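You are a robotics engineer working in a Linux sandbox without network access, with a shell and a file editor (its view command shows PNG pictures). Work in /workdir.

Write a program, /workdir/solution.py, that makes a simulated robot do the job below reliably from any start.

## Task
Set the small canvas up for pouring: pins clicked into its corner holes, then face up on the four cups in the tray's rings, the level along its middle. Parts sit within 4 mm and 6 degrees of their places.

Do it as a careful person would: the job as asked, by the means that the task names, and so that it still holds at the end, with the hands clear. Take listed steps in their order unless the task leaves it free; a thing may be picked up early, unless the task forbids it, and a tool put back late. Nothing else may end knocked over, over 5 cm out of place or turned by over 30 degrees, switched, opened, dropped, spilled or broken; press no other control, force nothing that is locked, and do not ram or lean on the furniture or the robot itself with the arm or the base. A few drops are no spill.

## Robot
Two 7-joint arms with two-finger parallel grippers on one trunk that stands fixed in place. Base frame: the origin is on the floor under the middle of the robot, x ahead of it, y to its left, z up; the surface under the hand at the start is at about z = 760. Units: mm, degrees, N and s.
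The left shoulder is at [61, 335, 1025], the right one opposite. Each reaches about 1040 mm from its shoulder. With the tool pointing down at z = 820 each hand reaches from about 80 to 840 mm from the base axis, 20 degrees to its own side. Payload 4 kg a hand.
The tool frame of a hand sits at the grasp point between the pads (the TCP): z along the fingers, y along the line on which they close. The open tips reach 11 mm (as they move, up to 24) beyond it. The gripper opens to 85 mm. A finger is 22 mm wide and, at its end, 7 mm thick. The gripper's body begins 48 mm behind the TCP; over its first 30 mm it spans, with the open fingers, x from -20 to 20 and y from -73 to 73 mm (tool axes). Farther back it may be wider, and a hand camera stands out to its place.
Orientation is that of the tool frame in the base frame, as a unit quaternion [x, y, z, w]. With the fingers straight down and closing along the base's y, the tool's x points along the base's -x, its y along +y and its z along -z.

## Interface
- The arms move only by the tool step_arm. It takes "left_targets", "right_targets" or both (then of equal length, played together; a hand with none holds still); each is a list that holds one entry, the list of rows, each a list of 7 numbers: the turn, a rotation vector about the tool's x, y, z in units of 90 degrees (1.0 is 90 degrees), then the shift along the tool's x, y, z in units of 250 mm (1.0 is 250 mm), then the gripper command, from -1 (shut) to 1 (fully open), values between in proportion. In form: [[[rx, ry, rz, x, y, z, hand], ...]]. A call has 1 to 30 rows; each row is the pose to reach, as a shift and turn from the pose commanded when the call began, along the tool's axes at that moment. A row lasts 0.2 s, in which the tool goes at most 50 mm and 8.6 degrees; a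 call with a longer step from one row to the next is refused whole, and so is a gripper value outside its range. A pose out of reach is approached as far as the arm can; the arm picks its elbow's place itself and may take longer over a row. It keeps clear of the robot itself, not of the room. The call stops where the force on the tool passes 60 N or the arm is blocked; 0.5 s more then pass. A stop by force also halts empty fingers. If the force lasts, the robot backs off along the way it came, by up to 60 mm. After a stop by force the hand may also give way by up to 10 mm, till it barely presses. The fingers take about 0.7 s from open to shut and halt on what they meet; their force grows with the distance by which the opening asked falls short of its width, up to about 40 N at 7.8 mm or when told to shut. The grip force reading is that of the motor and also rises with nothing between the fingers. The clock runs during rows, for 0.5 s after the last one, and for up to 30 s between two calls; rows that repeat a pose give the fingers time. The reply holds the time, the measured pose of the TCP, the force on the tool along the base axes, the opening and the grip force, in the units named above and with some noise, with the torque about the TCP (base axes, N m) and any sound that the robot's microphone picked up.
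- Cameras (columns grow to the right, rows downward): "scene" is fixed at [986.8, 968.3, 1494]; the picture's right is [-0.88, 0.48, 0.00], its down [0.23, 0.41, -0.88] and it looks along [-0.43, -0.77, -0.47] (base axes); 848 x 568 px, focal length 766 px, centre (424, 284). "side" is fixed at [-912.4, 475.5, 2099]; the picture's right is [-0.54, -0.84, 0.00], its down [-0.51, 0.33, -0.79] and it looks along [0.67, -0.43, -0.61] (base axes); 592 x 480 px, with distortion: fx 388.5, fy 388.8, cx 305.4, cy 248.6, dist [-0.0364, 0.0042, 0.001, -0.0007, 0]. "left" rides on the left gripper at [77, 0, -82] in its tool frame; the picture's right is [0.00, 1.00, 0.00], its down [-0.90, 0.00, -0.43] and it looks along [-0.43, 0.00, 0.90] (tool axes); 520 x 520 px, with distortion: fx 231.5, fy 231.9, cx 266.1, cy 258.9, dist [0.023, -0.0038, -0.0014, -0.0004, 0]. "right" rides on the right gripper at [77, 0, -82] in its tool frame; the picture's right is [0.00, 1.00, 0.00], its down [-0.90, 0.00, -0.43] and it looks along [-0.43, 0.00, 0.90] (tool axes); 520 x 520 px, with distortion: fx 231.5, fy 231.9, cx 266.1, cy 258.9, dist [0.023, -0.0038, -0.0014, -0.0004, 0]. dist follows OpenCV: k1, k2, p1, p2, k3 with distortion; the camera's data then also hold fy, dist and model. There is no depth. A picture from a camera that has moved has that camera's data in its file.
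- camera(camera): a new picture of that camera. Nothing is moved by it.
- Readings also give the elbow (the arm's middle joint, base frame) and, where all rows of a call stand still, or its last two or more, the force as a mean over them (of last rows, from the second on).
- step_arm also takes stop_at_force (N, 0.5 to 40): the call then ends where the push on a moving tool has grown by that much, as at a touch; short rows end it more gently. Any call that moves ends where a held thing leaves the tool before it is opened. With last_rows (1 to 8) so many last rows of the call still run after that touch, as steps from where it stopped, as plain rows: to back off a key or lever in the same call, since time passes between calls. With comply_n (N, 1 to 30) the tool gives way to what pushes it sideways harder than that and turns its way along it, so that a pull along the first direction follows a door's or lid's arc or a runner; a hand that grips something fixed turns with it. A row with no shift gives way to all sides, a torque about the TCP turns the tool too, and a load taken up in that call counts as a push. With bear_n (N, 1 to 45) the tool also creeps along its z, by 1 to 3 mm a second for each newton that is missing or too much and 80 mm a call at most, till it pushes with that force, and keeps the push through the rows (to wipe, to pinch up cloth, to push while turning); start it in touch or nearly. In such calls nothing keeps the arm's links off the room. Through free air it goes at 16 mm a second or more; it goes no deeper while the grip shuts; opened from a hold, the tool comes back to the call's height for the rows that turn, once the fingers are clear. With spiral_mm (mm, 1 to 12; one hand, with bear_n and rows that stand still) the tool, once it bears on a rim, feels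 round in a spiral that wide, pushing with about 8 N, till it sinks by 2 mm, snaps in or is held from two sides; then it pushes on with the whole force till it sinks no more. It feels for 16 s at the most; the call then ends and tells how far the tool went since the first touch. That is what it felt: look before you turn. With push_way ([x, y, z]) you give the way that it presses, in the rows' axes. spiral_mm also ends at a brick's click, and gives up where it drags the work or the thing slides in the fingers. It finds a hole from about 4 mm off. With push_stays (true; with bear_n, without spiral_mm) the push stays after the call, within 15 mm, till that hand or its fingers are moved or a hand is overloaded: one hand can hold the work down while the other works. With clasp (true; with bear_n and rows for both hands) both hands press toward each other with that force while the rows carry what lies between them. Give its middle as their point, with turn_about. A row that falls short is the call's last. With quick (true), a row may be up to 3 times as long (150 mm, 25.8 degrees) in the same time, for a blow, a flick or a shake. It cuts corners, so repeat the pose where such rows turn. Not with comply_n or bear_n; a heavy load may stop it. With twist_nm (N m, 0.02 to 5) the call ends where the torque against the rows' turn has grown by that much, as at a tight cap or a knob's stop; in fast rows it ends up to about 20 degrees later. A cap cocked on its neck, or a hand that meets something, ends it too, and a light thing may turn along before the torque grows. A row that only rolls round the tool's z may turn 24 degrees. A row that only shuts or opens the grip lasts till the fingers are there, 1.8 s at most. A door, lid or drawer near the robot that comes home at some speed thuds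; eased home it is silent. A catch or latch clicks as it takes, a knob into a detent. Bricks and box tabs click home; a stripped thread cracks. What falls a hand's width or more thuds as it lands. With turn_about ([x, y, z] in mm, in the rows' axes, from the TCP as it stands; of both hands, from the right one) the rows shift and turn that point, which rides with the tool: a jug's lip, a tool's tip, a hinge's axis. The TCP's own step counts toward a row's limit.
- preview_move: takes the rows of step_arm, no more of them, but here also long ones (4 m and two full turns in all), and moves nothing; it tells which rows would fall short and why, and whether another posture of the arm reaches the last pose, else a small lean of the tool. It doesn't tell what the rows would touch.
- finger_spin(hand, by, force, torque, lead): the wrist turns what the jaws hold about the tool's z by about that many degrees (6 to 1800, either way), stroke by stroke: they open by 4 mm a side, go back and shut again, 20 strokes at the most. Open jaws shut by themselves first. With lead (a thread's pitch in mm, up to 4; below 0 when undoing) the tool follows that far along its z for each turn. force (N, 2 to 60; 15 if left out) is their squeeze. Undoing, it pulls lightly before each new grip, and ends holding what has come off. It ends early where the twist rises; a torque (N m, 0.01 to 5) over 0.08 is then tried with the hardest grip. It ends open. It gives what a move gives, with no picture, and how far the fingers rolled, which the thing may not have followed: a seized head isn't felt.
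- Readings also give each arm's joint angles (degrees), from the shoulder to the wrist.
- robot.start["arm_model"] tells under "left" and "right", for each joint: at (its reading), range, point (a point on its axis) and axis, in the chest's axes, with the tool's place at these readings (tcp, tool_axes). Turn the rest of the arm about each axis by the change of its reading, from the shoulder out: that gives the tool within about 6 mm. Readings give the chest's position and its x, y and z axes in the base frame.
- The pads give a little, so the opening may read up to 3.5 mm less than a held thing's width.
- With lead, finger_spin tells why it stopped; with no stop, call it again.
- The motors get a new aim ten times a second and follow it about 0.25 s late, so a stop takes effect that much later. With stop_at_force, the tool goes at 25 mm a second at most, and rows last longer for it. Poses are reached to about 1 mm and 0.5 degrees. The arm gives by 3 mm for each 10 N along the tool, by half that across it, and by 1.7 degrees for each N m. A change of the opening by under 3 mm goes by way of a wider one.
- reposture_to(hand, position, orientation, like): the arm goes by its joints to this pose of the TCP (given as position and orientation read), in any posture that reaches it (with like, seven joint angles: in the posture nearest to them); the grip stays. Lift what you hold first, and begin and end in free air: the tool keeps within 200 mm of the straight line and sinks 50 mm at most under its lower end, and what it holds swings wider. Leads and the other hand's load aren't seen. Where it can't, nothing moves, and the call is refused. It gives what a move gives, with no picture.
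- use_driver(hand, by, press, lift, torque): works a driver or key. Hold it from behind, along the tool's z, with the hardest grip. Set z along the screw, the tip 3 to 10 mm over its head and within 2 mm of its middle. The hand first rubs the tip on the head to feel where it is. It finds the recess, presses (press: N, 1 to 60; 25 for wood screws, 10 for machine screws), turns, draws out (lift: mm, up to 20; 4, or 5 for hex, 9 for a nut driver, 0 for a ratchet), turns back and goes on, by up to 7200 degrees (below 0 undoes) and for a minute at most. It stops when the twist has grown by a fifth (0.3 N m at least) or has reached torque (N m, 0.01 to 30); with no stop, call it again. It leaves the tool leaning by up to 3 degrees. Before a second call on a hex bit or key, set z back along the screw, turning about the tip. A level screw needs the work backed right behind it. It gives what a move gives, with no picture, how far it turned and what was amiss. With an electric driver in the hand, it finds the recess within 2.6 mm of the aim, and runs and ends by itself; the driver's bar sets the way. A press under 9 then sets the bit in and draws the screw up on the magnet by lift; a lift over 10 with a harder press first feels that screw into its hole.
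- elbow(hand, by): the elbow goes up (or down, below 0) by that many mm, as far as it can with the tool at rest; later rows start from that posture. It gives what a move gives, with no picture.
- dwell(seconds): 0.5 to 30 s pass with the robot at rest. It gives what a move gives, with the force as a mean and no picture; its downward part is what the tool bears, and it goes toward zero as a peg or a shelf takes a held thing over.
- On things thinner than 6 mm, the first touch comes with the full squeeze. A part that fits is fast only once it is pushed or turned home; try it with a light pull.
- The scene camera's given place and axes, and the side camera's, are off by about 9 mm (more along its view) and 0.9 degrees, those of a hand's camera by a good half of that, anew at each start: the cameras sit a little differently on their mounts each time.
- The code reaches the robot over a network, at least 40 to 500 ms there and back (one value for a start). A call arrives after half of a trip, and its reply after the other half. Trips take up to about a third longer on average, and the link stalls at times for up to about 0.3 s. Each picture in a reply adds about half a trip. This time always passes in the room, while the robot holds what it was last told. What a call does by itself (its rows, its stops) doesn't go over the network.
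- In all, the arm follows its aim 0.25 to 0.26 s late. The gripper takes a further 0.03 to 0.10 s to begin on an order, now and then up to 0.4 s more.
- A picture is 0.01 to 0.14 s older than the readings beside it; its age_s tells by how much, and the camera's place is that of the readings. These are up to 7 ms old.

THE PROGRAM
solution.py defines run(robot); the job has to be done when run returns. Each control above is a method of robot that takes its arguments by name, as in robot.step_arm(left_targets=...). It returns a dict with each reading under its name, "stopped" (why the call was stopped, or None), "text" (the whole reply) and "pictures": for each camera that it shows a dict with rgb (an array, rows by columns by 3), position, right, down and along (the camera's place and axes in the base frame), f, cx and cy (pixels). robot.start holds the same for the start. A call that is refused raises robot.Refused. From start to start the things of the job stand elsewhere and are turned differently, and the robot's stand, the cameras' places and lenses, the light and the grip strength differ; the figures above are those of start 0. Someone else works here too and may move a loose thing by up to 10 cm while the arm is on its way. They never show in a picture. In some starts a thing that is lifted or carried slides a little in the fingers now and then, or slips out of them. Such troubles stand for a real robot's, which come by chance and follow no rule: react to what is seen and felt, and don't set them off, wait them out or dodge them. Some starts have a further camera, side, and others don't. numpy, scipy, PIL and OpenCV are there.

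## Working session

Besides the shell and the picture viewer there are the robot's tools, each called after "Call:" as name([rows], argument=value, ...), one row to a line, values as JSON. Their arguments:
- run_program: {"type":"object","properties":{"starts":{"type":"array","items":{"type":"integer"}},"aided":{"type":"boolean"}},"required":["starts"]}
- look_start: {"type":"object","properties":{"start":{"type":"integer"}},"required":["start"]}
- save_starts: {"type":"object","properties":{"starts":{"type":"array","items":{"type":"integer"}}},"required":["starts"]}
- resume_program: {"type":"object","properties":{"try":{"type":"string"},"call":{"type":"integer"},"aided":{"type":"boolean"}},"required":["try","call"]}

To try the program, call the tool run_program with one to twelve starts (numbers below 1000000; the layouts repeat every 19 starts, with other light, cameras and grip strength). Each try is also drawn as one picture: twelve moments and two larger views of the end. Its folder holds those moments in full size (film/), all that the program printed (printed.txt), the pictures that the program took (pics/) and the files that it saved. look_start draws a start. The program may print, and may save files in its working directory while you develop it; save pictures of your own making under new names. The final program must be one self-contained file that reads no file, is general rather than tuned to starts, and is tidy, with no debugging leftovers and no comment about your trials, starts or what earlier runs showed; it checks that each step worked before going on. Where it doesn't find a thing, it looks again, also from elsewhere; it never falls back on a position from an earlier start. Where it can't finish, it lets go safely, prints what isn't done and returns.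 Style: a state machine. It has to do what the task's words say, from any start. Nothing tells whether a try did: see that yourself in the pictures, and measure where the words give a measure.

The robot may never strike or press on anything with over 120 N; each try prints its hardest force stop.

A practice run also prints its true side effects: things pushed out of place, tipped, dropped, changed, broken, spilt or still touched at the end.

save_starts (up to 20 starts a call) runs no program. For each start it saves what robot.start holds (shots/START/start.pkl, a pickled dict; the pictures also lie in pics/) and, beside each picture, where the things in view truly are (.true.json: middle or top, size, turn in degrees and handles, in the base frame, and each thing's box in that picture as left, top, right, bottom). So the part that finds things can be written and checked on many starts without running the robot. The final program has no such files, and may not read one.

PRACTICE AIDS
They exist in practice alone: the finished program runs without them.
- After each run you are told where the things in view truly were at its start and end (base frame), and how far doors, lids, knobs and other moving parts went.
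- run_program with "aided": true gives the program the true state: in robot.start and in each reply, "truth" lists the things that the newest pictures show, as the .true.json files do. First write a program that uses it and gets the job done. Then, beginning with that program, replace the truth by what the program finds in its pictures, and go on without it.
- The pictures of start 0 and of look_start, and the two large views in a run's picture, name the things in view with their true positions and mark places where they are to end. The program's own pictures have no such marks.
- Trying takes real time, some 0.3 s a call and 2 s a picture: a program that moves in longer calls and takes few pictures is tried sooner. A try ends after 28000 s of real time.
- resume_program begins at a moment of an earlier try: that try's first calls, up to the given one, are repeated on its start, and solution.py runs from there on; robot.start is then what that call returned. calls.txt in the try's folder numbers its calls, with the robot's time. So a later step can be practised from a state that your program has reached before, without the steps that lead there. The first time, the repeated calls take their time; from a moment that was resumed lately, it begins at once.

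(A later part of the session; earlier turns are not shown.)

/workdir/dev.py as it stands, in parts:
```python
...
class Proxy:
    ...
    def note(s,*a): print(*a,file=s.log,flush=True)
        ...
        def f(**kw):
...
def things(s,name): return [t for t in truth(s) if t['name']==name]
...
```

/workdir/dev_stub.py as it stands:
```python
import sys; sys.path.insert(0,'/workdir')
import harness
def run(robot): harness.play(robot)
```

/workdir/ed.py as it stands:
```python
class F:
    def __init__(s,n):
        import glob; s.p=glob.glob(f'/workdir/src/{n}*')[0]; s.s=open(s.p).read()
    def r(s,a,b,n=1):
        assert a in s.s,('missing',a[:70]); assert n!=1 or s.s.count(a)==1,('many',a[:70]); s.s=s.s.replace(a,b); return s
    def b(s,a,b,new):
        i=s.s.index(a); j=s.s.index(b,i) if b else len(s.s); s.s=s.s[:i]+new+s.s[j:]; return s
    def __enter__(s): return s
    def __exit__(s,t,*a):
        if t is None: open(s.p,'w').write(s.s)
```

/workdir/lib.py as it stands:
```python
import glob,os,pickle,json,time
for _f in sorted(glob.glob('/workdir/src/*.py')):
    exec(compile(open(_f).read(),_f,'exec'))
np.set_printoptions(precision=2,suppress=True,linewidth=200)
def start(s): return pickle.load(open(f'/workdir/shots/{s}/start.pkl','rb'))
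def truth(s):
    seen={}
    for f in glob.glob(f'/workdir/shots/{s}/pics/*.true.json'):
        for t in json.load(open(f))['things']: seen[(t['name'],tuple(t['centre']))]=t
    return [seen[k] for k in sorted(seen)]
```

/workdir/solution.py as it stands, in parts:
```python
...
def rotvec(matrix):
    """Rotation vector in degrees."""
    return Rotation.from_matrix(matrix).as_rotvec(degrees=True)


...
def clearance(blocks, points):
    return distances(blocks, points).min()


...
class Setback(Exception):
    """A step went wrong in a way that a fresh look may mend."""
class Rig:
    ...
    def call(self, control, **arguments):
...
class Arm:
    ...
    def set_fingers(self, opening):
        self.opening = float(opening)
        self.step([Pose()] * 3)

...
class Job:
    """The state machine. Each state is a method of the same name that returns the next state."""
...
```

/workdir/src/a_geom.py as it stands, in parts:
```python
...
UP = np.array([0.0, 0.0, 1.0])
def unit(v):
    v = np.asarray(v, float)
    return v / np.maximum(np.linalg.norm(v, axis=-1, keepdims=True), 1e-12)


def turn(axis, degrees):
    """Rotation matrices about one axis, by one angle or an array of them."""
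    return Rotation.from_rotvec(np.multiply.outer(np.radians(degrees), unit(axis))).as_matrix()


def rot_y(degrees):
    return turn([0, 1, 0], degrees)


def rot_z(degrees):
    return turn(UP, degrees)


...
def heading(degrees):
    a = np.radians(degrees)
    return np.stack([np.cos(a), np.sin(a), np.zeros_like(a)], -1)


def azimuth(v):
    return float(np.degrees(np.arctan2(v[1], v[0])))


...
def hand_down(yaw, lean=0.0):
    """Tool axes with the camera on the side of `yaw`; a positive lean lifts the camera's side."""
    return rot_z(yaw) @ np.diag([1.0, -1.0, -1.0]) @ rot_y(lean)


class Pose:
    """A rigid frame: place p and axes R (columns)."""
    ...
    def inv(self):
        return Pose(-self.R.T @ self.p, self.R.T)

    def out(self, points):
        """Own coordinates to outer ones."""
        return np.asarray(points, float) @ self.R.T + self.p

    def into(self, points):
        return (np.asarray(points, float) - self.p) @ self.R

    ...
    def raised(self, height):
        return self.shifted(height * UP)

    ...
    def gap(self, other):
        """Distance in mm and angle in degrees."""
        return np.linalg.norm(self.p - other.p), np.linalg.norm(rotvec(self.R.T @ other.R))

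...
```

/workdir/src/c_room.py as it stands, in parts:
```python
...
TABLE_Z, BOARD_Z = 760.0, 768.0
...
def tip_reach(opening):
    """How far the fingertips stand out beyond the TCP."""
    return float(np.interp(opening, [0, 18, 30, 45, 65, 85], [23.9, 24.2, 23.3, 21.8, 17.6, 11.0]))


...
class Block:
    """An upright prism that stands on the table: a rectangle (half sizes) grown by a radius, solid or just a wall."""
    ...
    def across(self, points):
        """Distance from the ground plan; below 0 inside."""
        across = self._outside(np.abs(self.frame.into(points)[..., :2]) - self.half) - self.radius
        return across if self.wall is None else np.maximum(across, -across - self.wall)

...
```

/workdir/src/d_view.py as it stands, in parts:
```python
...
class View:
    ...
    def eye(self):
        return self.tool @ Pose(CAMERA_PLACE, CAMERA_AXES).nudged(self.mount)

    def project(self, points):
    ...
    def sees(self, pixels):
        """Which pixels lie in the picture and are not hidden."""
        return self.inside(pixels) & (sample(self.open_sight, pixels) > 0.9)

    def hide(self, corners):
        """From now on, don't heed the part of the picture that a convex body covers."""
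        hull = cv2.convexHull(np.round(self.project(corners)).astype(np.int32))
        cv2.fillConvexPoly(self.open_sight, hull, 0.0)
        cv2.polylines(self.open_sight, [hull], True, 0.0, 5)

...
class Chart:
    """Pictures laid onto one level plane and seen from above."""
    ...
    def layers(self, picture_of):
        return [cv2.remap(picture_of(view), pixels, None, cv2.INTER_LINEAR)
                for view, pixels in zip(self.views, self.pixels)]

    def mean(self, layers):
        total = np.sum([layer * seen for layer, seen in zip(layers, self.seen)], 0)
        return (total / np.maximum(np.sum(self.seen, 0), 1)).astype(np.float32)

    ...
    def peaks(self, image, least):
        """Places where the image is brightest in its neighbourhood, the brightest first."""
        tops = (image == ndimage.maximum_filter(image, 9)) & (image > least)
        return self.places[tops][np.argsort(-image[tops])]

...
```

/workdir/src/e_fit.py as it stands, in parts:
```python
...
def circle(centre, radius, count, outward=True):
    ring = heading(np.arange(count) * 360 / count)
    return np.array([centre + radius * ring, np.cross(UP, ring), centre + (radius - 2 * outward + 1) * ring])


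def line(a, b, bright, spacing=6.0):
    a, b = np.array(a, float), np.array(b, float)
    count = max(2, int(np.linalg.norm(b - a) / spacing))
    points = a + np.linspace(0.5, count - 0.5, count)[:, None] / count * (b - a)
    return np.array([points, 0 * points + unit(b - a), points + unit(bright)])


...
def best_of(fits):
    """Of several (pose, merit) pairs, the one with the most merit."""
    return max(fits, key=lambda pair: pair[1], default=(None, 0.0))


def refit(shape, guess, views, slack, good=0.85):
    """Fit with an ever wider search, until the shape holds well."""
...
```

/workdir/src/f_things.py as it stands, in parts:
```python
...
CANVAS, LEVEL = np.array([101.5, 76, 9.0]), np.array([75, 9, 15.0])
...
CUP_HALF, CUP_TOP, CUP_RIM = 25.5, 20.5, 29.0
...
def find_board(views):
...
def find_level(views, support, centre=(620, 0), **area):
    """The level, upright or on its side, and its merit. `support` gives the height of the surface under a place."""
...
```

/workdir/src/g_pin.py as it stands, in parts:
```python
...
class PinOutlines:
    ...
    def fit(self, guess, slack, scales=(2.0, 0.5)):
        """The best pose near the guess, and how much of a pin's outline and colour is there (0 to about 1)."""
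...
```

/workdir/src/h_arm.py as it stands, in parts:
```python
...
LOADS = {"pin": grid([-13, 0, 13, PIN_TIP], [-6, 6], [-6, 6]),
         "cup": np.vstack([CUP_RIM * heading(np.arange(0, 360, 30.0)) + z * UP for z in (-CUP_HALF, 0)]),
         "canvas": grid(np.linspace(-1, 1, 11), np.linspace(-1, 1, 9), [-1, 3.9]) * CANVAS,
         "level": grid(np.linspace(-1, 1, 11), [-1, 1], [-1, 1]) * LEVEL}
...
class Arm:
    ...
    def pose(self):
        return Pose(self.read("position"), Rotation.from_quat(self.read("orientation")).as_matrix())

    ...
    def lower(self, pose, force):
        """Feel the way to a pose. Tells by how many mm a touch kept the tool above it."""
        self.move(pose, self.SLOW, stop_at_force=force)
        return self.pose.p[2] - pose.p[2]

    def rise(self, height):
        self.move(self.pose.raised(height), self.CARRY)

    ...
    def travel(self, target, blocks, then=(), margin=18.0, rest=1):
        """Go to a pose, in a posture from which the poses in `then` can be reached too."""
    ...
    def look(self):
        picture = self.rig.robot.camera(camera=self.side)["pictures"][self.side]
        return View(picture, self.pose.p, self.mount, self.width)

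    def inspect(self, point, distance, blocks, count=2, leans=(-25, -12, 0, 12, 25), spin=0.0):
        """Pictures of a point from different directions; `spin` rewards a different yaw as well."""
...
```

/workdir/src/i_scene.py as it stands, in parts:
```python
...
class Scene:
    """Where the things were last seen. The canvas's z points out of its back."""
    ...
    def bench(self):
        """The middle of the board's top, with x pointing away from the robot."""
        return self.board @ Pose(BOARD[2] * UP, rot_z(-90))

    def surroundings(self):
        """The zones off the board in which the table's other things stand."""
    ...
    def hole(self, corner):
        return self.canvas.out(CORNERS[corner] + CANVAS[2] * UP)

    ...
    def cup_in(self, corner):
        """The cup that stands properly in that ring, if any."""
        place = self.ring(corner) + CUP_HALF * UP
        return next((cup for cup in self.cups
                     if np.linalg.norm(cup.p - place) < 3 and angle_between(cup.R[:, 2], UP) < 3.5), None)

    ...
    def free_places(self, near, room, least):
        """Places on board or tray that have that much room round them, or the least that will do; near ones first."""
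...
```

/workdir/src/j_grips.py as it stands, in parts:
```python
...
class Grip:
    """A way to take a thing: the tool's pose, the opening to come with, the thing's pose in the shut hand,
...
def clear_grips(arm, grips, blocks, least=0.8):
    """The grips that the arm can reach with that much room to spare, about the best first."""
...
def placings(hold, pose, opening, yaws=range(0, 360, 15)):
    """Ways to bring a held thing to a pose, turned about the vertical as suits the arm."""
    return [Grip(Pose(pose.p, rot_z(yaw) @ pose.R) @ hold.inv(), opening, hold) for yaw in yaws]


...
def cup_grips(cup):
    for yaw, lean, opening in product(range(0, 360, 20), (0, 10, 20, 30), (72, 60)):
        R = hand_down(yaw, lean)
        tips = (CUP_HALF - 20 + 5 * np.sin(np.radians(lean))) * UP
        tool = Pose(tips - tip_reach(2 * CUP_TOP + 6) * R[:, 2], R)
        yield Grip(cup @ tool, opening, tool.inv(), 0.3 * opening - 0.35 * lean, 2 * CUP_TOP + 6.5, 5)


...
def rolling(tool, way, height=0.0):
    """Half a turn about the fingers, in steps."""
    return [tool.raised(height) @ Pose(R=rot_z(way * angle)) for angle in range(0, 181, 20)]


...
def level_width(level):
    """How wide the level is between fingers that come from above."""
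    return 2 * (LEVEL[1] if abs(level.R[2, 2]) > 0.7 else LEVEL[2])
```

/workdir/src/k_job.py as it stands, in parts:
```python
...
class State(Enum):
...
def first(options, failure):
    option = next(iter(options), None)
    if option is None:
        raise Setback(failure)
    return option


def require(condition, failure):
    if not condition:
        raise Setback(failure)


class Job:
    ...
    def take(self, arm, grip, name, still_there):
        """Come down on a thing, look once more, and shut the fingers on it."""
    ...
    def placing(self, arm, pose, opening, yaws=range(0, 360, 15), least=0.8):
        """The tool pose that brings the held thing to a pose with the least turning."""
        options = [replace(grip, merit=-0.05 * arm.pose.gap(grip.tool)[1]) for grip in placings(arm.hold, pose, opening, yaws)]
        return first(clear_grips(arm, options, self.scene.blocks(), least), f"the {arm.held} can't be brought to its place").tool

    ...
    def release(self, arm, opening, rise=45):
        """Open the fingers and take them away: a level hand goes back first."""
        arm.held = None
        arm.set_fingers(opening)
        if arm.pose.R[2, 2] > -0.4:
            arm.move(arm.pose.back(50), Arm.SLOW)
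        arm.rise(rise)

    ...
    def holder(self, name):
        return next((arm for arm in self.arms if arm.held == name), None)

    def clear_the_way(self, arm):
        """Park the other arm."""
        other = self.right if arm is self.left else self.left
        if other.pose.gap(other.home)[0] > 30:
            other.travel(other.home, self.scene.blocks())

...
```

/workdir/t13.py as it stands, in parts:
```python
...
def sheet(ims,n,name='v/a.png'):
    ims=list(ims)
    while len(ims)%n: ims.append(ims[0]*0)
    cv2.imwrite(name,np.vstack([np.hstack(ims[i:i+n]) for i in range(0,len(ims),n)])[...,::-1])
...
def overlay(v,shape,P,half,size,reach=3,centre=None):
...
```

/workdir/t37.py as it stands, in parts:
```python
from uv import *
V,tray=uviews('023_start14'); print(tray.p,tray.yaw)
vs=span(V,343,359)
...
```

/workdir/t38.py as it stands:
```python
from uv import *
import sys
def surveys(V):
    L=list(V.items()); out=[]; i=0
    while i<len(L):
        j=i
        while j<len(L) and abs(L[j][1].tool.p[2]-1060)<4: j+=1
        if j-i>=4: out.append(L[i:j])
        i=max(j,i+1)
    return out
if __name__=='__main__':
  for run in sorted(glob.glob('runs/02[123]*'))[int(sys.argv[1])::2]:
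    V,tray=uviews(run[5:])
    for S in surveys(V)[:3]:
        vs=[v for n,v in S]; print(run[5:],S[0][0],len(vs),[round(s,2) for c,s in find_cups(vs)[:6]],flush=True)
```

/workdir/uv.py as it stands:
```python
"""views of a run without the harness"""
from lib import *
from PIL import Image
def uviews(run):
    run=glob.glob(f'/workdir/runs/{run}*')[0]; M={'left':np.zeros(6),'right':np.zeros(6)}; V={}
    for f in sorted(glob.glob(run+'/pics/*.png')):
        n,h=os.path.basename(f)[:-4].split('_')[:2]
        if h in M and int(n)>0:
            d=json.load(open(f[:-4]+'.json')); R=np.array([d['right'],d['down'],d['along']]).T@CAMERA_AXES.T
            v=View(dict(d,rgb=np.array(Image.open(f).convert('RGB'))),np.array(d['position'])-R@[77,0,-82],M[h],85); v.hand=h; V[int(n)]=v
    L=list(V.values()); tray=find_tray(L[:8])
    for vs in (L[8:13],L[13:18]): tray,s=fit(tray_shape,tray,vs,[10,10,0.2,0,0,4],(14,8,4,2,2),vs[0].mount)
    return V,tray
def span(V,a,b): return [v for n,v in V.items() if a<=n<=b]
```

View /workdir/v/a.png

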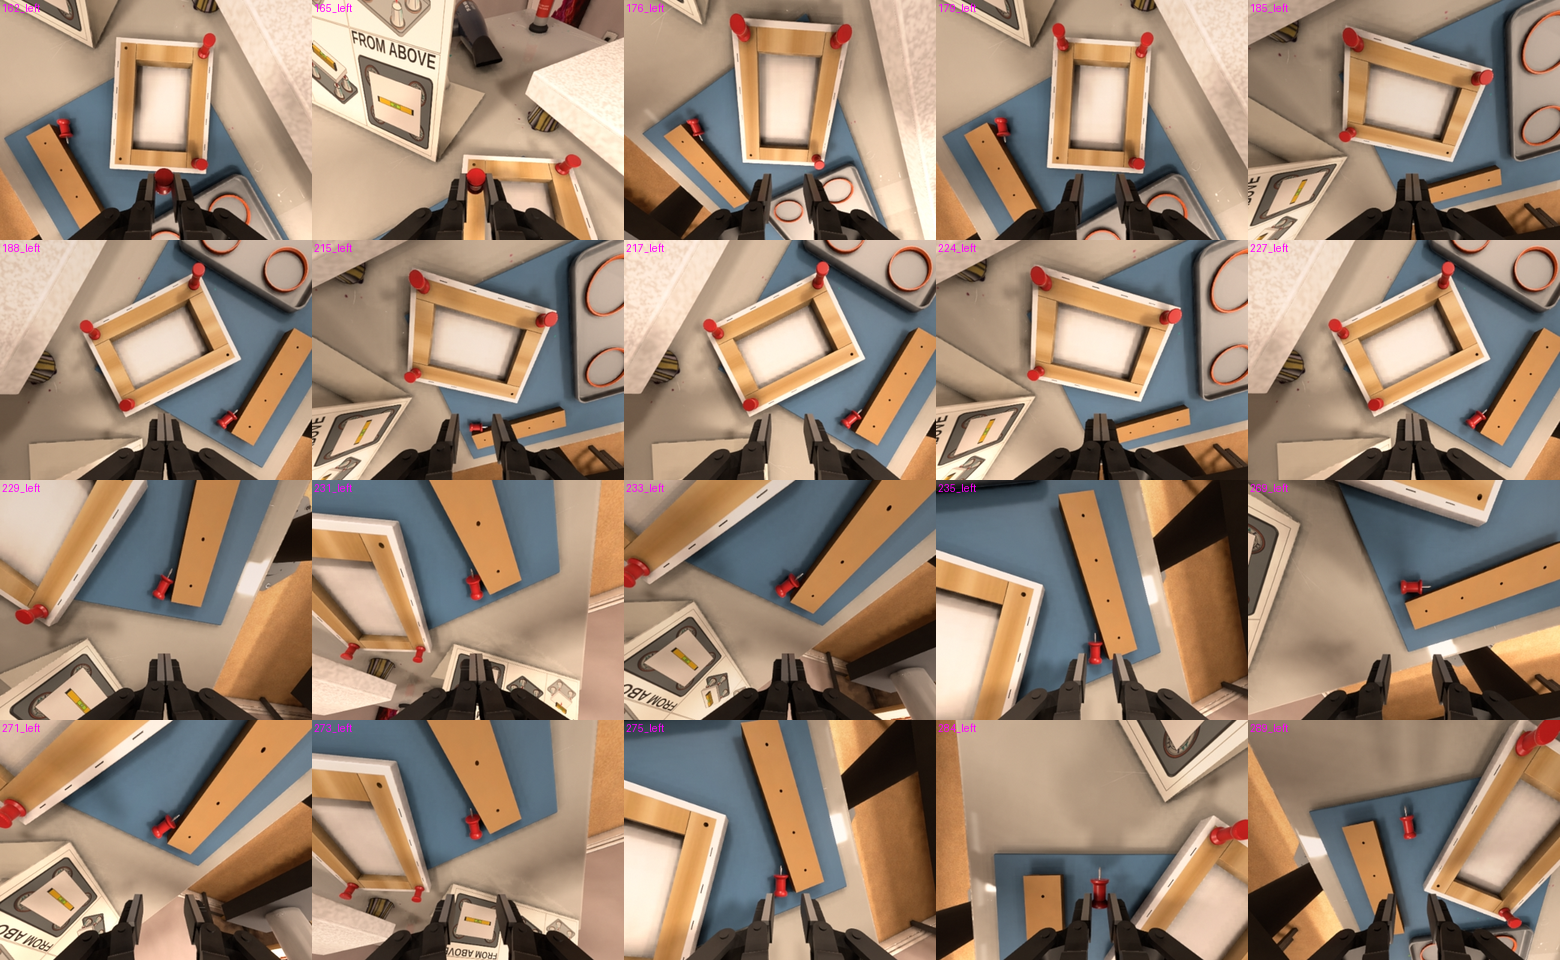

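```bash
cd /workdir && python - <<'EOF'
from ed import F
with F('d') as f:
    f.r('''{"white": lambda: r, "dark": lambda: -g, "warm": lambda: r - b, "wood": lambda: -b, "blue": lambda: -r,
                "red": lambda: r - g, "yellow": lambda: 200 * (g - b) / (g + b + 60)}[name]()''',
'''{"white": lambda: np.minimum(r, b), "any": lambda: np.minimum(r, b), "dark": lambda: -g,
                "warm": lambda: r - b, "wood": lambda: -b, "blue": lambda: -r, "red": lambda: r - g,
                "yellow": lambda: 200 * (g - b) / (g + b + 60)}[name]()''')
with F('e') as f:
    f.r('''        fall = values[:, :-2] - values[:, 2:]
''','''        fall = values[:, :-2] - values[:, 2:]
        fall = np.abs(fall) if tone == "any" else fall
''')
    f.r("points on the tone's bright side.","points on the tone's bright side.\n# With the tone \"any\", either side may be the bright one.")
with F('f') as f:
    f.r('''def level_shape(eye):''','''def tipped_cup_shape(eye):
    """The whole outline of a cup, against a ground that may be darker or lighter."""
    ends = [circle(z * UP, radius, 40) for z, radius in ((CUP_HALF, CUP_TOP), (1 - CUP_HALF, CUP_RIM))]
    facing = ((eye - ends[0][0]) * (ends[0][0] - ends[0][2] + CUP_TAPER * UP)).sum(1)
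    edges = [end[:, (facing > 0) != (sign * eye[2] > CUP_HALF)] for end, sign in zip(ends, (1, -1))]
    spread = (CUP_TOP - CUP_TAPER * (eye[2] - CUP_HALF)) / max(np.hypot(*eye[:2]), 1.0)
    for sign in (1, -1) if abs(spread) < 1 else ():
        side = heading(azimuth(eye) + sign * np.degrees(np.arccos(spread)))
        top = CUP_TOP * side + CUP_HALF * UP
        edges.append(line(top, top + 47 * (CUP_TAPER * side - UP), -side, 3.5))
    return [("any", np.hstack(edges))]


def level_shape(eye):''')
    f.r("CUP_HALF, CUP_TOP, CUP_RIM = 25.5, 20.5, 29.0","CUP_HALF, CUP_TOP, CUP_RIM, CUP_TAPER = 25.5, 20.5, 29.0, 0.15")
    f.r("+ 0.16 * UP","+ CUP_TAPER * UP")
EOF
(python t38.py 0 > /tmp/a0 & python t38.py 1 > /tmp/a1; wait; sort /tmp/a0 /tmp/a1 | tr -d ',[]' | cut -c5- | paste - -)
cat > t39.py <<'EOF'
from uv import *
from t13 import overlay,sheet,crop
V,tray=uviews('023_start14'); vs=span(V,494,509); ims=[]
for c in ([705,-33,797],[772,86,808]):
    t=time.time()
    fits=[fit(tipped_cup_shape,Pose(np.add(c,[4,-3,-3]),rot_z(y)@rot_y(99)),vs,[8,8,8,15,15,0],(8,4,2)) for y in range(0,360,45)]
    print([round(s,2) for p,s in fits],time.time()-t); P,s=best_of(fits); P,s=refit(tipped_cup_shape,P,vs,[4,4,4,8,8,0]); print(P.p,P.R[:,2],s)
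    ims+=[overlay(v,tipped_cup_shape,P,36,300) for v in vs if v.sees(v.project(P.p)[None])[0]][:5]
sheet(ims,5)
EOF
python t39.py
```

```text
start1 403 8 0.27 0.26 0.24 0.18 0.18 0.15	start1 431 8 0.2 0.18 0.17 0.17 0.16 0.15
start1 9 8 1.0 0.96 0.94 0.89 0.21 0.2	start3 176 52 0.88 0.86 0.78 0.76 0.3 0.25
start3 8 8 0.89 0.89 0.78 0.72 0.48 0.21	start5 11 8 0.91 0.91 0.87 0.87 0.39 0.27
start5 215 8 0.92 0.9 0.86 0.84 0.32 0.26	start5 246 8 0.91 0.87 0.87 0.78 0.29 0.24
start6 9 8 0.93 0.84 0.76 0.76 0.16 0.15	start10 240 8 0.96 0.93 0.93 0.83 0.23 0.19
start10 306 8 0.96 0.95 0.85 0.83 0.2 0.19	start10 8 8 0.96 0.95 0.92 0.86 0.18 0.18
start3 118 8 0.85 0.82 0.79 0.76 0.3 0.2	start3 376 8 0.87 0.86 0.84 0.83 0.34 0.24
start3 8 8 0.88 0.84 0.81 0.73 0.41 0.25	start5 11 8 0.82 0.79 0.77 0.74 0.35 0.26
start7 9 8 0.99 0.84 0.84 0.82 0.41 0.19	start8 21 4 0.96 0.96 0.94 0.94 0.3 0.25
start8 217 8 0.98 0.91 0.9 0.86 0.23 0.18	start9 342 8 0.96 0.91 0.89 0.82 0.2 0.19
start9 9 8 0.97 0.95 0.94 0.92 0.17 0.16	start11 8 8 0.91 0.88 0.86 0.79 0.21 0.18
start13 195 8 0.94 0.91 0.82 0.79 0.1 0.09	start13 249 8 0.92 0.89 0.8 0.78 0.18 0.14
start13 8 8 0.95 0.91 0.84 0.8 0.13 0.12	start14 343 8 0.8 0.74 0.69 0.66 0.39 0.2
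start14 387 8 0.77 0.73 0.21 0.19 0.16 0.15	start14 9 8 0.94 0.93 0.86 0.78 0.18 0.17
start15 10 7 0.94 0.92 0.92 0.9 0.2 0.19	start16 8 8 0.84 0.79 0.78 0.76 0.21 0.16
start19 8 8 0.98 0.95 0.93 0.8 0.19 0.18	
[0.36, 0.28, 0.27, 0.31, 0.61, 0.68, 0.31, 0.3] 2.305189371109009
[705.78 -32.62 794.83] [-0.91 -0.38 -0.18] 0.7230314612388611
[0.22, 0.77, 0.35, 0.25, 0.32, 0.47, 0.39, 0.35] 1.690690517425537
[772.3  85.9 805.9] [ 0.52  0.84 -0.19] 0.7835233211517334
```

View /workdir/v/a.png

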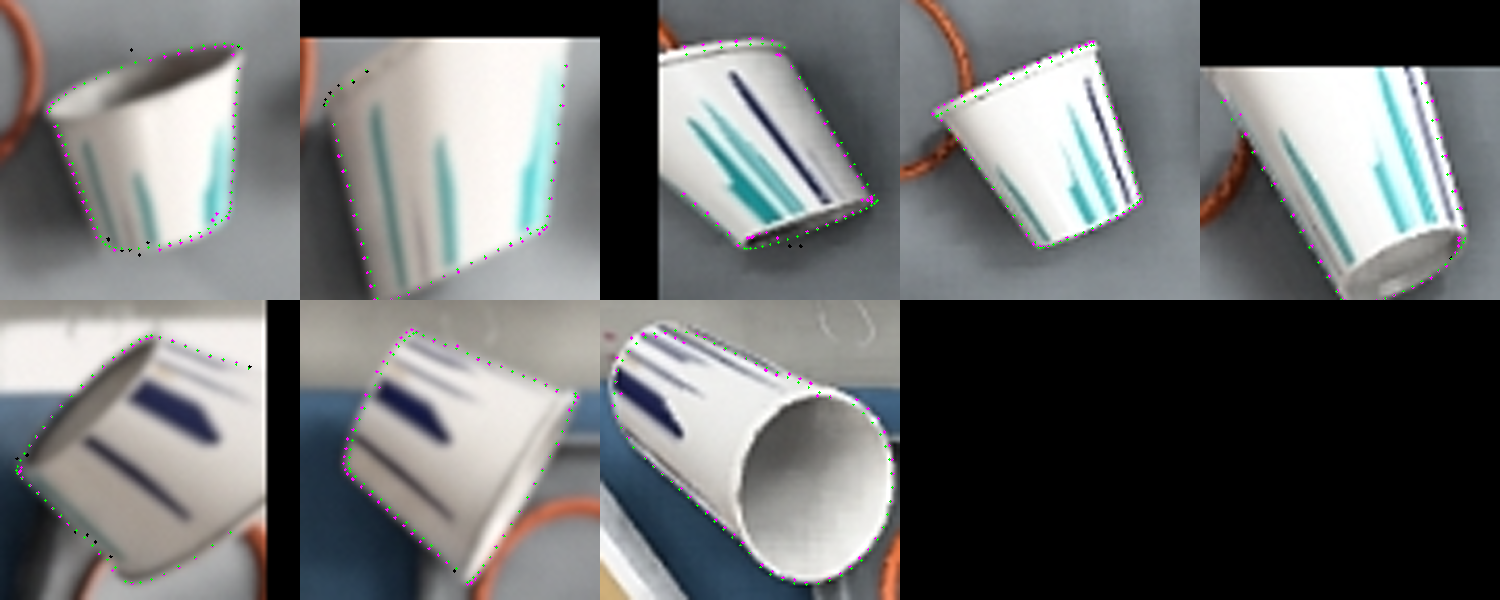

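```bash
cd /workdir && python - <<'EOF'
from ed import F
with F('f') as f:
    f.b('def fit_cup(guess, views):','def find_level(','''def upright(thing):
    return thing.R[2, 2] > 0.7


def shape_of_cup(cup):
    return cup_shape if upright(cup) else tipped_cup_shape


def fit_cup(guess, views):
    return refit(shape_of_cup(guess), guess, views, [4, 4, 3, 8, 8, 0])


def round_things(views, z, radius, blur, bright):
    """A chart, and how surely a round thing is at each place of it; without `bright`, it may also be darker than its ground."""
    chart, power = Chart(views, z), 1 if bright else 2
    slopes = [np.tensordot([-1, -1j], np.gradient(layer), 1) for layer in chart.layers(lambda view: view.tone("white"))]
    slopes = [(slope / (np.abs(slope) + 8)) ** power for slope in slopes]
    stencil = chart.stencil(radius + 2.5 * blur)
    ring = np.exp(-((np.linalg.norm(stencil, axis=-1) - radius) / blur) ** 2)
    kernel = (unit(stencil) @ [1, 1j, 0]) ** power * ring / ring.sum()
    return chart, sum(cv2.filter2D(chart.mean([part(slope) for slope in slopes]), -1, part(kernel).astype(np.float32))
                      for part in (np.real, np.imag))


def find_cups(views, may_lie, count):
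    """Up to so many cups: those that stand upside down, and if they are too few, those that lie on their sides."""
    def is_new(places):
        return np.all([may_lie(places)] + [np.linalg.norm((places - cup.p)[..., :2], axis=-1) > 40 for cup in cups], 0)

    def keep(fits, least):
        for cup, share in sorted(fits, key=lambda pair: -pair[1]):
            if share > least and is_new(cup.p) and len(cups) < count:
                cups.append(cup)

    def fit_tipped(place):
        starts = (Pose(place, rot_z(yaw) @ CUP_ON_SIDE) for yaw in range(0, 360, 45))
        return fit_cup(best_of(fit(tipped_cup_shape, start, views, [8, 8, 8, 15, 15, 0], (8, 4, 2)) for start in starts)[0], views)

    cups = []
    chart, score = round_things(views, BOARD_Z + 2 * CUP_HALF - 2, CUP_TOP, 3, True)
    keep((fit_cup(Pose(place).raised(-CUP_HALF), views) for place in chart.peaks(score * is_new(chart.places), 0.27)[:9]), 0.5)
    if len(cups) < count:
        chart, score = round_things(views, BOARD_Z + CUP_HALF, 27, 4, False)
        keep(map(fit_tipped, chart.peaks(score * is_new(chart.places), 0.04)[:8]), 0.52)
    return cups


''')
    f.r("FLAT = np.array","CUP_ON_SIDE = rot_y(99.5)\nFLAT = np.array")
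with F('i') as f:
    f.b('    def may_hold_loose_pin',None,'''    def is_work_area(self, places):
        """Whether places lie on or near the board, away from the table's other things."""
        own = self.bench.into(places)
        return np.all([own[..., 0] > -260, np.abs(own[..., 1]) < 640]
                      + [block.across(places) > 0 for block in self.surroundings()], 0)

    def may_hold_loose_pin(self, places):
        """Red things count as loose pins only in the work area, and not at the canvas's holes."""
        return np.all([self.is_work_area(places)] + [np.linalg.norm((places - self.hole(corner))[..., :2], axis=-1) > 26
                                                     for corner in self.filled], 0)
''')
EOF
cat > t40.py <<'EOF'
from uv import *
import lib
V,tray=uviews('023_start14'); sc=Scene(); sc.tray=tray; sc.board=find_board(span(V,9,27)); 
f0=lib.fit_cup
def f1(g,v):
    r=f0(g,v); print('    ',g.p.round(),r[0].p.round(),r[0].R[:,2],round(r[1],2)); return r
lib.fit_cup=f1
for a,b in ((387,402),(494,509),(517,532)):
    t=time.time(); vs=span(V,a,b); print(a,[c.p.round() for c in find_cups(vs,sc.is_work_area,4)],time.time()-t)
EOF
python t40.py
```

```text
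     [ 732. -138.  792.] [ 731. -135.  796.] [-0.01  0.02  1.  ] 0.77
     [610.  38. 792.] [610.  36. 795.] [-0.  0.  1.] 0.73
     [ 770. -555.  792.] [ 771. -556.  792.] [-0.    0.06  1.  ] 0.13
     [ 812. -558.  792.] [ 813. -562.  792.] [-0.06  0.14  0.99] 0.24
     [ 805. -540.  792.] [ 804. -541.  791.] [-0.02 -0.05  1.  ] 0.12
     [731.  37. 782.] [732.  37. 780.] [ 0.58 -0.6  -0.55] 0.4
     [870. 585. 794.] [870. 585. 794.] [ 0.72 -0.67 -0.18] 0.47
     [ 812. -560.  791.] [ 812. -560.  791.] [-0.28  0.91 -0.31] 0.61
     [ 611. -134.  783.] [ 609. -132.  769.] [ 0.09  0.79 -0.61] 0.41
     [769.  82. 804.] [768.  82. 804.] [-0.72 -0.68 -0.11] 0.42
     [746. 231. 787.] [746. 231. 786.] [ 0.5  -0.84 -0.21] 0.24
     [713. 164. 792.] [712. 164. 792.] [-0.57  0.81 -0.15] 0.33
     [637. 296. 785.] [637. 296. 784.] [ 0.79  0.59 -0.18] 0.33
387 [array([ 731., -135.,  796.]), array([610.,  36., 795.])] 23.22611355781555
     [ 730. -138.  792.] [ 731. -135.  796.] [-0.    0.03  1.  ] 0.78
     [610.  38. 792.] [610.  36. 795.] [-0.01 -0.    1.  ] 0.73
     [710. -38. 792.] [712. -28. 789.] [-0.06 -0.22  0.97] 0.24
     [ 828. -558.  792.] [ 826. -555.  791.] [-0.01  0.01  1.  ] 0.17
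     [ 768. -522.  792.] [ 769. -523.  792.] [ 0.05 -0.02  1.  ] 0.14
     [785.  92. 792.] [777.  91. 794.] [0.08 0.04 1.  ] 0.25
     [ 805. -510.  792.] [ 804. -511.  792.] [-0.03 -0.04  1.  ] 0.12
     [725.  45. 793.] [724.  46. 793.] [-0.12  0.98 -0.18] 0.38
     [ 611. -137.  789.] [ 611. -137.  789.] [ 0.09 -1.    0.03] 0.39
     [706. -33. 795.] [706. -33. 795.] [-0.91 -0.38 -0.18] 0.72
     [744. 123. 791.] [744. 123. 790.] [ 0.79  0.61 -0.01] 0.34
     [771.  79. 795.] [772.  86. 806.] [ 0.52  0.84 -0.18] 0.77
     [ 783. -545.  797.] [ 783. -546.  800.] [ 0.19 -0.98 -0.07] 0.43
     [769. 135. 790.] [769. 137. 786.] [-0.96 -0.01 -0.29] 0.35
     [ 811. -529.  794.] [ 811. -529.  794.] [-0.27  0.92 -0.29] 0.46
494 [array([ 731., -135.,  796.]), array([610.,  36., 795.]), array([772.,  86., 806.]), array([706., -33., 795.])] 23.637165069580078
     [ 730. -138.  792.] [ 731. -135.  796.] [-0.    0.02  1.  ] 0.75
     [610.  38. 792.] [610.  36. 796.] [-0.    0.01  1.  ] 0.7
     [710. -35. 792.] [711. -33. 794.] [-0.07 -0.07  0.99] 0.21
     [782.  90. 792.] [775.  88. 798.] [0.09 0.07 0.99] 0.25
     [ 750. -548.  792.] [ 751. -548.  792.] [ 0.04 -0.02  1.  ] 0.08
     [726.  44. 795.] [724.  43. 795.] [-0.54  0.83 -0.16] 0.39
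     [ 610. -132.  782.] [ 611. -132.  781.] [ 0.06  0.95 -0.32] 0.43
     [706. -32. 795.] [706. -32. 795.] [-0.91 -0.38 -0.15] 0.75
     [741. 225. 794.] [741. 225. 794.] [-0.77 -0.55 -0.34] 0.26
     [771.  78. 796.] [772.  86. 805.] [ 0.52  0.84 -0.17] 0.72
     [713. 163. 793.] [712. 164. 792.] [-0.53  0.82 -0.22] 0.33
     [742. 121. 787.] [741. 120. 788.] [ 0.76  0.65 -0.05] 0.37
     [764. 132. 788.] [760. 130. 788.] [0.77 0.63 0.  ] 0.37
517 [array([ 731., -135.,  796.]), array([610.,  36., 796.]), array([706., -32., 795.]), array([772.,  86., 805.])] 24.593793392181396
```

```bash
cd /workdir && cat > t41.py <<'EOF'
from uv import *
V,tray=uviews('023_start14')
for a,b in ((387,402),(414,430),(442,457),(469,484),(494,509)):
    vs=span(V,a,b); chart,score=round_things(vs,BOARD_Z+CUP_HALF,27,4,False); pk=chart.peaks(score,0.04); i=int(np.argmin(np.linalg.norm(pk-[772,86,793],axis=1))); place=pk[i]
    vs=[v for v in vs if v.sees(v.project(place)[None])[0]]
    print(a,i,place,len(vs))
    for slack,reaches in (([8,8,8,15,15,0],(8,4,2)),([12,12,12,20,20,0],(12,7,4,2)),([12,12,12,20,20,0],(9,9,5,3,2))):
        t=time.time(); fits=[fit(tipped_cup_shape,Pose(place,rot_z(y)@CUP_ON_SIDE),vs,slack,reaches) for y in range(0,360,45)]
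        P,s=best_of(fits); print('   ',[round(s,2) for p,s in fits],P.p.round(),round(time.time()-t,1))
EOF
python t41.py
```

```text
387 12 [770.   77.5 793.5] 3
    [0.27, 0.39, 0.38, 0.34, 0.3, 0.41, 0.28, 0.31] [769.  82. 804.] 1.0
    [0.32, 0.72, 0.72, 0.34, 0.29, 0.39, 0.3, 0.42] [772.  86. 806.] 1.2
    [0.32, 0.74, 0.72, 0.34, 0.31, 0.4, 0.34, 0.32] [772.  86. 805.] 1.8
414 10 [770.   77.5 793.5] 3
    [0.3, 0.31, 0.34, 0.31, 0.28, 0.35, 0.31, 0.34] [769.  81. 799.] 0.9
    [0.35, 0.83, 0.67, 0.32, 0.29, 0.36, 0.32, 0.35] [772.  86. 805.] 1.1
    [0.33, 0.85, 0.84, 0.34, 0.3, 0.35, 0.29, 0.35] [772.  86. 805.] 1.3
442 7 [770.   77.5 793.5] 3
    [0.32, 0.36, 0.3, 0.31, 0.32, 0.4, 0.26, 0.34] [769.  81. 802.] 0.8
    [0.34, 0.76, 0.53, 0.33, 0.27, 0.44, 0.27, 0.36] [773.  85. 805.] 1.0
    [0.37, 0.78, 0.43, 0.33, 0.29, 0.42, 0.3, 0.34] [773.  86. 805.] 1.1
469 14 [767.5  77.5 793.5] 3
    [0.36, 0.35, 0.34, 0.34, 0.36, 0.36, 0.31, 0.33] [768.  78. 801.] 1.0
    [0.34, 0.69, 0.52, 0.38, 0.32, 0.37, 0.35, 0.3] [772.  86. 805.] 1.2
    [0.35, 0.6, 0.5, 0.37, 0.38, 0.37, 0.33, 0.36] [772.  85. 806.] 1.3
494 9 [770.   77.5 793.5] 3
    [0.3, 0.37, 0.29, 0.3, 0.26, 0.37, 0.3, 0.31] [771.  79. 795.] 0.9
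    [0.33, 0.76, 0.69, 0.37, 0.32, 0.36, 0.31, 0.32] [772.  86. 806.] 1.1
    [0.32, 0.77, 0.48, 0.35, 0.27, 0.37, 0.32, 0.31] [772.  86. 806.] 1.6
```

```bash
cd /workdir && python - <<'EOF'
from ed import F
with F('f') as f:
    f.r('''        starts = (Pose(place, rot_z(yaw) @ CUP_ON_SIDE) for yaw in range(0, 360, 45))
        return fit_cup(best_of(fit(tipped_cup_shape, start, views, [8, 8, 8, 15, 15, 0], (8, 4, 2)) for start in starts)[0], views)
''','''        near = [view for view in views if view.sees(view.project(place[None]))[0]]
        starts = (Pose(place, rot_z(yaw) @ CUP_ON_SIDE) for yaw in range(0, 360, 45))
        rough = best_of(fit(tipped_cup_shape, start, near, [12, 12, 12, 20, 20, 0], (12, 7, 4, 2)) for start in starts)
        return fit_cup(rough[0], near) if len(near) > 1 else (rough[0], 0.0)
''')
    f.r("0.04)[:8]), 0.52)","0.04)[:14]), 0.52)")
with F('e') as f:
    f.r('''        weights = np.concatenate([t[3] for t in traces])
''','''        weights = np.concatenate([[]] + [t[3] for t in traces])
''')
with F('i') as f:
    f.r("[block.across(places) > 0 for block in self.surroundings()]","[block.across(places) > 12 for block in self.surroundings()]")
with F('h') as f:
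    f.r("for z in (-CUP_HALF, 0)])","for z in (-CUP_HALF, 0, 15)])")
with F('j') as f:
    f.r('''def bar_grips(''','''def tipped_cup_grips(cup):
    """Grips across a cup that lies on its side; the more the fingers point toward its rim, the better."""
    flat = rot_z(azimuth(-cup.R[:, 2]))
    for lean, camera, sway, opening in product((40, 50, 30, 20, 0, -20), (180, 0), (0, 20, -20), (74, 64)):
        R = turn(cup.R[:, 2], sway) @ flat @ hand_down(camera, lean if camera == 0 else -lean)
        tool = Pose(cup.out([0, 0, 5]) + (11 - tip_reach(50)) * R[:, 2], R)
        merit = 0.3 * opening - 0.5 * abs(lean - 45) + 4 * (camera == 180) - 0.3 * abs(sway)
        yield Grip(tool, opening, tool.inv() @ cup, merit, 49.5, 6)


def bar_grips(''')
    f.r("def rolling(tool, way, height=0.0):","def rolling(tool, way):")
    f.r("tool.raised(height) @ Pose(R=rot_z(way","tool @ Pose(R=rot_z(way")
    f.r('''def level_width(level):
    """How wide the level is between fingers that come from above."""
    return 2 * (LEVEL[1] if abs(level.R[2, 2]) > 0.7 else LEVEL[2])''','''def level_width(level):
    """How wide the level is between fingers that come from above."""
    return 2 * (LEVEL[1] if upright(level) else LEVEL[2])''')
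with F('k') as f:
    f.r("    PLACE_CUP = auto()\n","    STAND_CUP = auto()\n    PLACE_CUP = auto()\n")
    f.r("scene.cups = [cup for cup, share in find_cups(views)[:4] if share > 0.6]","scene.cups = self.search_cups(views)")
    f.r('''        if self.holder("cup"):
            return State.PLACE_CUP
''','''        if self.holder("cup"):
            return self.cup_step()
''')
    f.b('''    def pick_cup(self):''','''        scene.cups.remove(seen)''','''    def search_cups(self, views):
        """The cups that aren't in a hand; if some are missing, the tray is looked at closely as well."""
        scene, count = self.scene, 4 - bool(self.holder("cup"))
        cups = find_cups(views, scene.is_work_area, count)
        if len(cups) < count:
            arm = next(arm for arm in (self.right, self.left) if not arm.held)
            views = views + arm.inspect(scene.tray.p, 300, scene.blocks() + [Block(scene.tray.p, 0, [200, 500], 860)], 3)
            cups = find_cups(views, scene.is_work_area, count)
        return cups

    def cup_step(self):
        """A cup that is held from above can go into a ring; one held aslant has to be stood up first."""
        return State.PLACE_CUP if self.holder("cup").hold.R[2, 2] < -0.82 else State.STAND_CUP

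    def pick_cup(self):
        scene = self.scene
        require(len(scene.cups) == 4, "a cup isn't in sight")
        seen = min(scene.loose_cups(), key=lambda cup: cup.gap(scene.tray)[0])
        arms = [arm for arm in (self.right, self.left) if not arm.held]
        self.clear_the_way(arms[0])
        cup, share = fit_cup(seen, arms[0].inspect(seen.p, 205, scene.blocks()))
        require(share > 0.55, "the cup is no longer where it was seen")
''')
    f.b('''        require(corner is not None, "no ring is free")
        place = Pose(scene.ring(corner) + CUP_HALF * UP)
        arm, grip''','''    def place_cup''','''        if cup not in scene.loose_cups():
            return State.CHOOSE

        def can_finish(arm, hold):
            require(corner is not None, "no ring is free")
            place = Pose(scene.ring(corner) + CUP_HALF * UP)
            return next(clear_grips(arm, placings(hold, place, 62, range(0, 360, 30)), blocks), None)

        def still_there(view):
            seen, share = fit(shape_of_cup(cup), cup, [view], [1, 1, 1, 0.3, 0.3, 0], (4, 2))
            return share > 0.35 and seen.gap(cup)[0] < 3

        grips = list(cup_grips(cup) if upright(cup) else tipped_cup_grips(cup))
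        arm, grip = first(((arm, grip) for arm in arms for grip in clear_grips(arm, grips, blocks, 2)
                           if not upright(cup) or can_finish(arm, grip.hold)), "the cup can't be taken")
        self.clear_the_way(arm)
        self.take(arm, grip, "cup", still_there)
        scene.cups.remove(cup)
        arm.rise(25)
        return self.cup_step()

    def stand_cup(self):
        """Stand the held cup on a free place, or else lay it there with its rim away from the robot."""
        scene, arm = self.scene, self.holder("cup")
        blocks, places = scene.blocks(), scene.free_places(arm.pose.p, 70, 40)[:40]
        ways = ((np.eye(3), range(0, 360, 20)), (rot_z(180) @ CUP_ON_SIDE @ rot_z(-arm.hold.inv().yaw), (0, 30, -30)))
        tool = first((grip.tool for axes, yaws in ways for place in places for grip in
                      clear_grips(arm, placings(arm.hold, Pose(place + CUP_HALF * UP, axes), 72, yaws), blocks, 3)),
                     "there is no free place for the cup")
        arm.travel(tool.raised(22), blocks, then=[tool])
        arm.lower(tool.raised(-4), 1.5)
        scene.cups.append(tool @ arm.hold)
        self.release(arm, 72, 60)
        return State.PICK_CUP

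''')
    f.r('''        require(corner is not None, "no ring is free")
        home = self.placing(arm, Pose(scene.ring(corner)''','''        require(len(scene.cups) == 3, "a cup isn't in sight")
        if corner is None:
            return State.STAND_CUP
        home = self.placing(arm, Pose(scene.ring(corner)''')
    f.r('''        scene.level, upright = level, level.R[2, 2] > 0.7
        blocks = scene.blocks(level)''','''        scene.level = level
        blocks = scene.blocks(level)''')
    f.r("(0, 180)), blocks) if upright\n","(0, 180)), blocks) if upright(level)\n")
    f.r("(0, 12, -12) if upright else","(0, 12, -12) if upright(level) else")
    f.r('''                    views.append(arm.look())
                arm.travel(arm.home, blocks)''','''                    views.append(arm.look())
                    if arm.held:
                        views[-1].hide((arm.pose @ arm.hold).out(LOADS[arm.held]))
                arm.travel(arm.home, blocks)''')
    f.r("MOST_SETBACKS, MOST_VISITS = 8, 20","MOST_SETBACKS, MOST_VISITS = 12, 24")
with F('i') as f:
    f.r('''    def cups_stand(self):''','''    def loose_cups(self):
        placed = [self.cup_in(corner) for corner in range(4)]
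        return [cup for cup in self.cups if cup not in placed]

    def cups_stand(self):''')
EOF
sed -n '/def pick_cup/,/def stand_cup/p' src/k_job.py | head -20
```

```text
    def pick_cup(self):
        scene = self.scene
        require(len(scene.cups) == 4, "a cup isn't in sight")
        seen = min(scene.loose_cups(), key=lambda cup: cup.gap(scene.tray)[0])
        arms = [arm for arm in (self.right, self.left) if not arm.held]
        self.clear_the_way(arms[0])
        cup, share = fit_cup(seen, arms[0].inspect(seen.p, 205, scene.blocks()))
        require(share > 0.55, "the cup is no longer where it was seen")
        scene.cups.remove(seen)
        corner, blocks = self.free_ring(), scene.blocks()
        scene.cups.append(cup)
        if cup not in scene.loose_cups():
            return State.CHOOSE

        def can_finish(arm, hold):
            require(corner is not None, "no ring is free")
            place = Pose(scene.ring(corner) + CUP_HALF * UP)
            return next(clear_grips(arm, placings(hold, place, 62, range(0, 360, 30)), blocks), None)

        def still_there(view):
```

```bash
cd /workdir && python - <<'EOF'
from ed import F
with F('k') as f:
    f.r('''        ways = ((np.eye(3), range(0, 360, 20)), (rot_z(180) @ CUP_ON_SIDE @ rot_z(-arm.hold.inv().yaw), (0, 30, -30)))
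''','''        lying = rot_z(180) @ CUP_ON_SIDE @ rot_z(-azimuth(arm.hold.R[2]))
        ways = ((np.eye(3), range(0, 360, 20)), (lying, (0, 30, -30)))
''')
    f.r("key=lambda cup: cup.gap(scene.tray)[0])","key=lambda cup: min(np.linalg.norm(cup.p - scene.ring(i)) for i in range(4)))")
EOF
cat > cfg.py <<'EOF'
"""Dev only. Fault injection by the thousands of the start number:
1: cups tipped on purpose (no pins)   2: pins dropped   3: canvas (left), level dropped   4: canvas (right) dropped
5: cups dropped on their way (no pins)   6: everything once, at random"""
from lib import *
CALL=0; TRY=''
def stop(job,px,s):
    k=s//1000
    return k in(1,5) and job.scene.tray is not None and job.scene.cups_stand() or k==2 and len(job.clicked)==4
def before(job,px,s):
    k=s//1000; rng=np.random.default_rng(s)
    if k==0 or k>9: return
    Job.MOST_SETBACKS=16
    if k in(1,5):
        c0=Job.choose
        def choose(self):
            st=c0(self); return State.PICK_CUP if st in(State.PICK_PIN,State.PRESS_PIN) else st
        Job.choose=choose
    if k==1:
        p0=Job.place_cup; left=[3]; n=[0]
        def place_cup(self):
            n[0]+=1
            if left[0] and n[0]%2:
                left[0]-=1; arm=self.holder('cup'); sc=self.scene
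                for _ in range(200):
                    p=sc.bench.out([rng.uniform(-110,130),rng.uniform(-470,100),45]); P=Pose(p,rot_z(rng.uniform(0,360))@rot_y(65))
                    g=next(clear_grips(arm,[Grip(P@Pose(R=rot_z(a))@arm.hold.inv(),80,arm.hold) for a in range(0,360,20)],sc.blocks(),4),None)
                    if g and clearance(sc.blocks(),P.out(LOADS['cup']))>4: break
                px.note('INJECT tip at',p); arm.travel(g.tool,sc.blocks()); arm.held=None; arm.set_fingers(85); arm.rise(60); raise Setback('injected')
            return p0(self)
        Job.place_cup=place_cup; return
    U=rng.uniform
    plan={2:[('pin','left',U(10,500)),None,('pin','left',U(10,250)),None,('pin','left',U(200,700))],
          3:[('canvas','left',U(10,220)),('level',None,U(20,380))],
          4:[('canvas','right',U(10,520))],
          5:[('cup',None,U(20,330)),None,('cup',None,U(20,330)),None,('cup',None,U(20,330)),None,('cup',None,U(20,330))],
          6:[('pin','left',U(10,400)),('cup',None,U(20,330)),('canvas','left',U(10,200)),('level',None,U(20,350))]}[k]
    gone={'left':0.,'right':0.}; s0=Arm.step; h0=Job.shut
    def shut(self,arm,*a):
        h0(self,arm,*a); gone[arm.side]=0.
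        if plan and plan[0] is None: plan.pop(0); gone[arm.side]=-1e9
    Job.shut=shut
    def step(arm,steps,**o):
        if arm.held and plan and plan[0] and plan[0][0]==arm.held and plan[0][1] in(None,arm.side) and not o:
            last=Pose()
            for i,st in enumerate(steps):
                d,a=last.gap(st); gone[arm.side]+=d+0.6*a; last=st
                if gone[arm.side]>plan[0][2]:
                    px.note('INJECT drop',plan.pop(0),(arm.pose@st).p); steps=list(steps)+[steps[-1]]*6
                    rows=[[*map(float,rotvec(x.R)/90),*map(float,x.p/250),(min(85,arm.width+(16 if arm.held!='canvas' else 30)) if i<=j<i+5 else arm.opening)/42.5-1] for j,x in enumerate(steps)][:30]
                    arm.rig.call('step_arm',**{f'{arm.side}_targets':[rows]}); return s0(arm,[Pose()]*3)
        return s0(arm,steps,**o)
    Arm.step=step
EOF
cp dev_stub.py solution.py; python -c "import harness,cfg"
```

```text
(no output)
```

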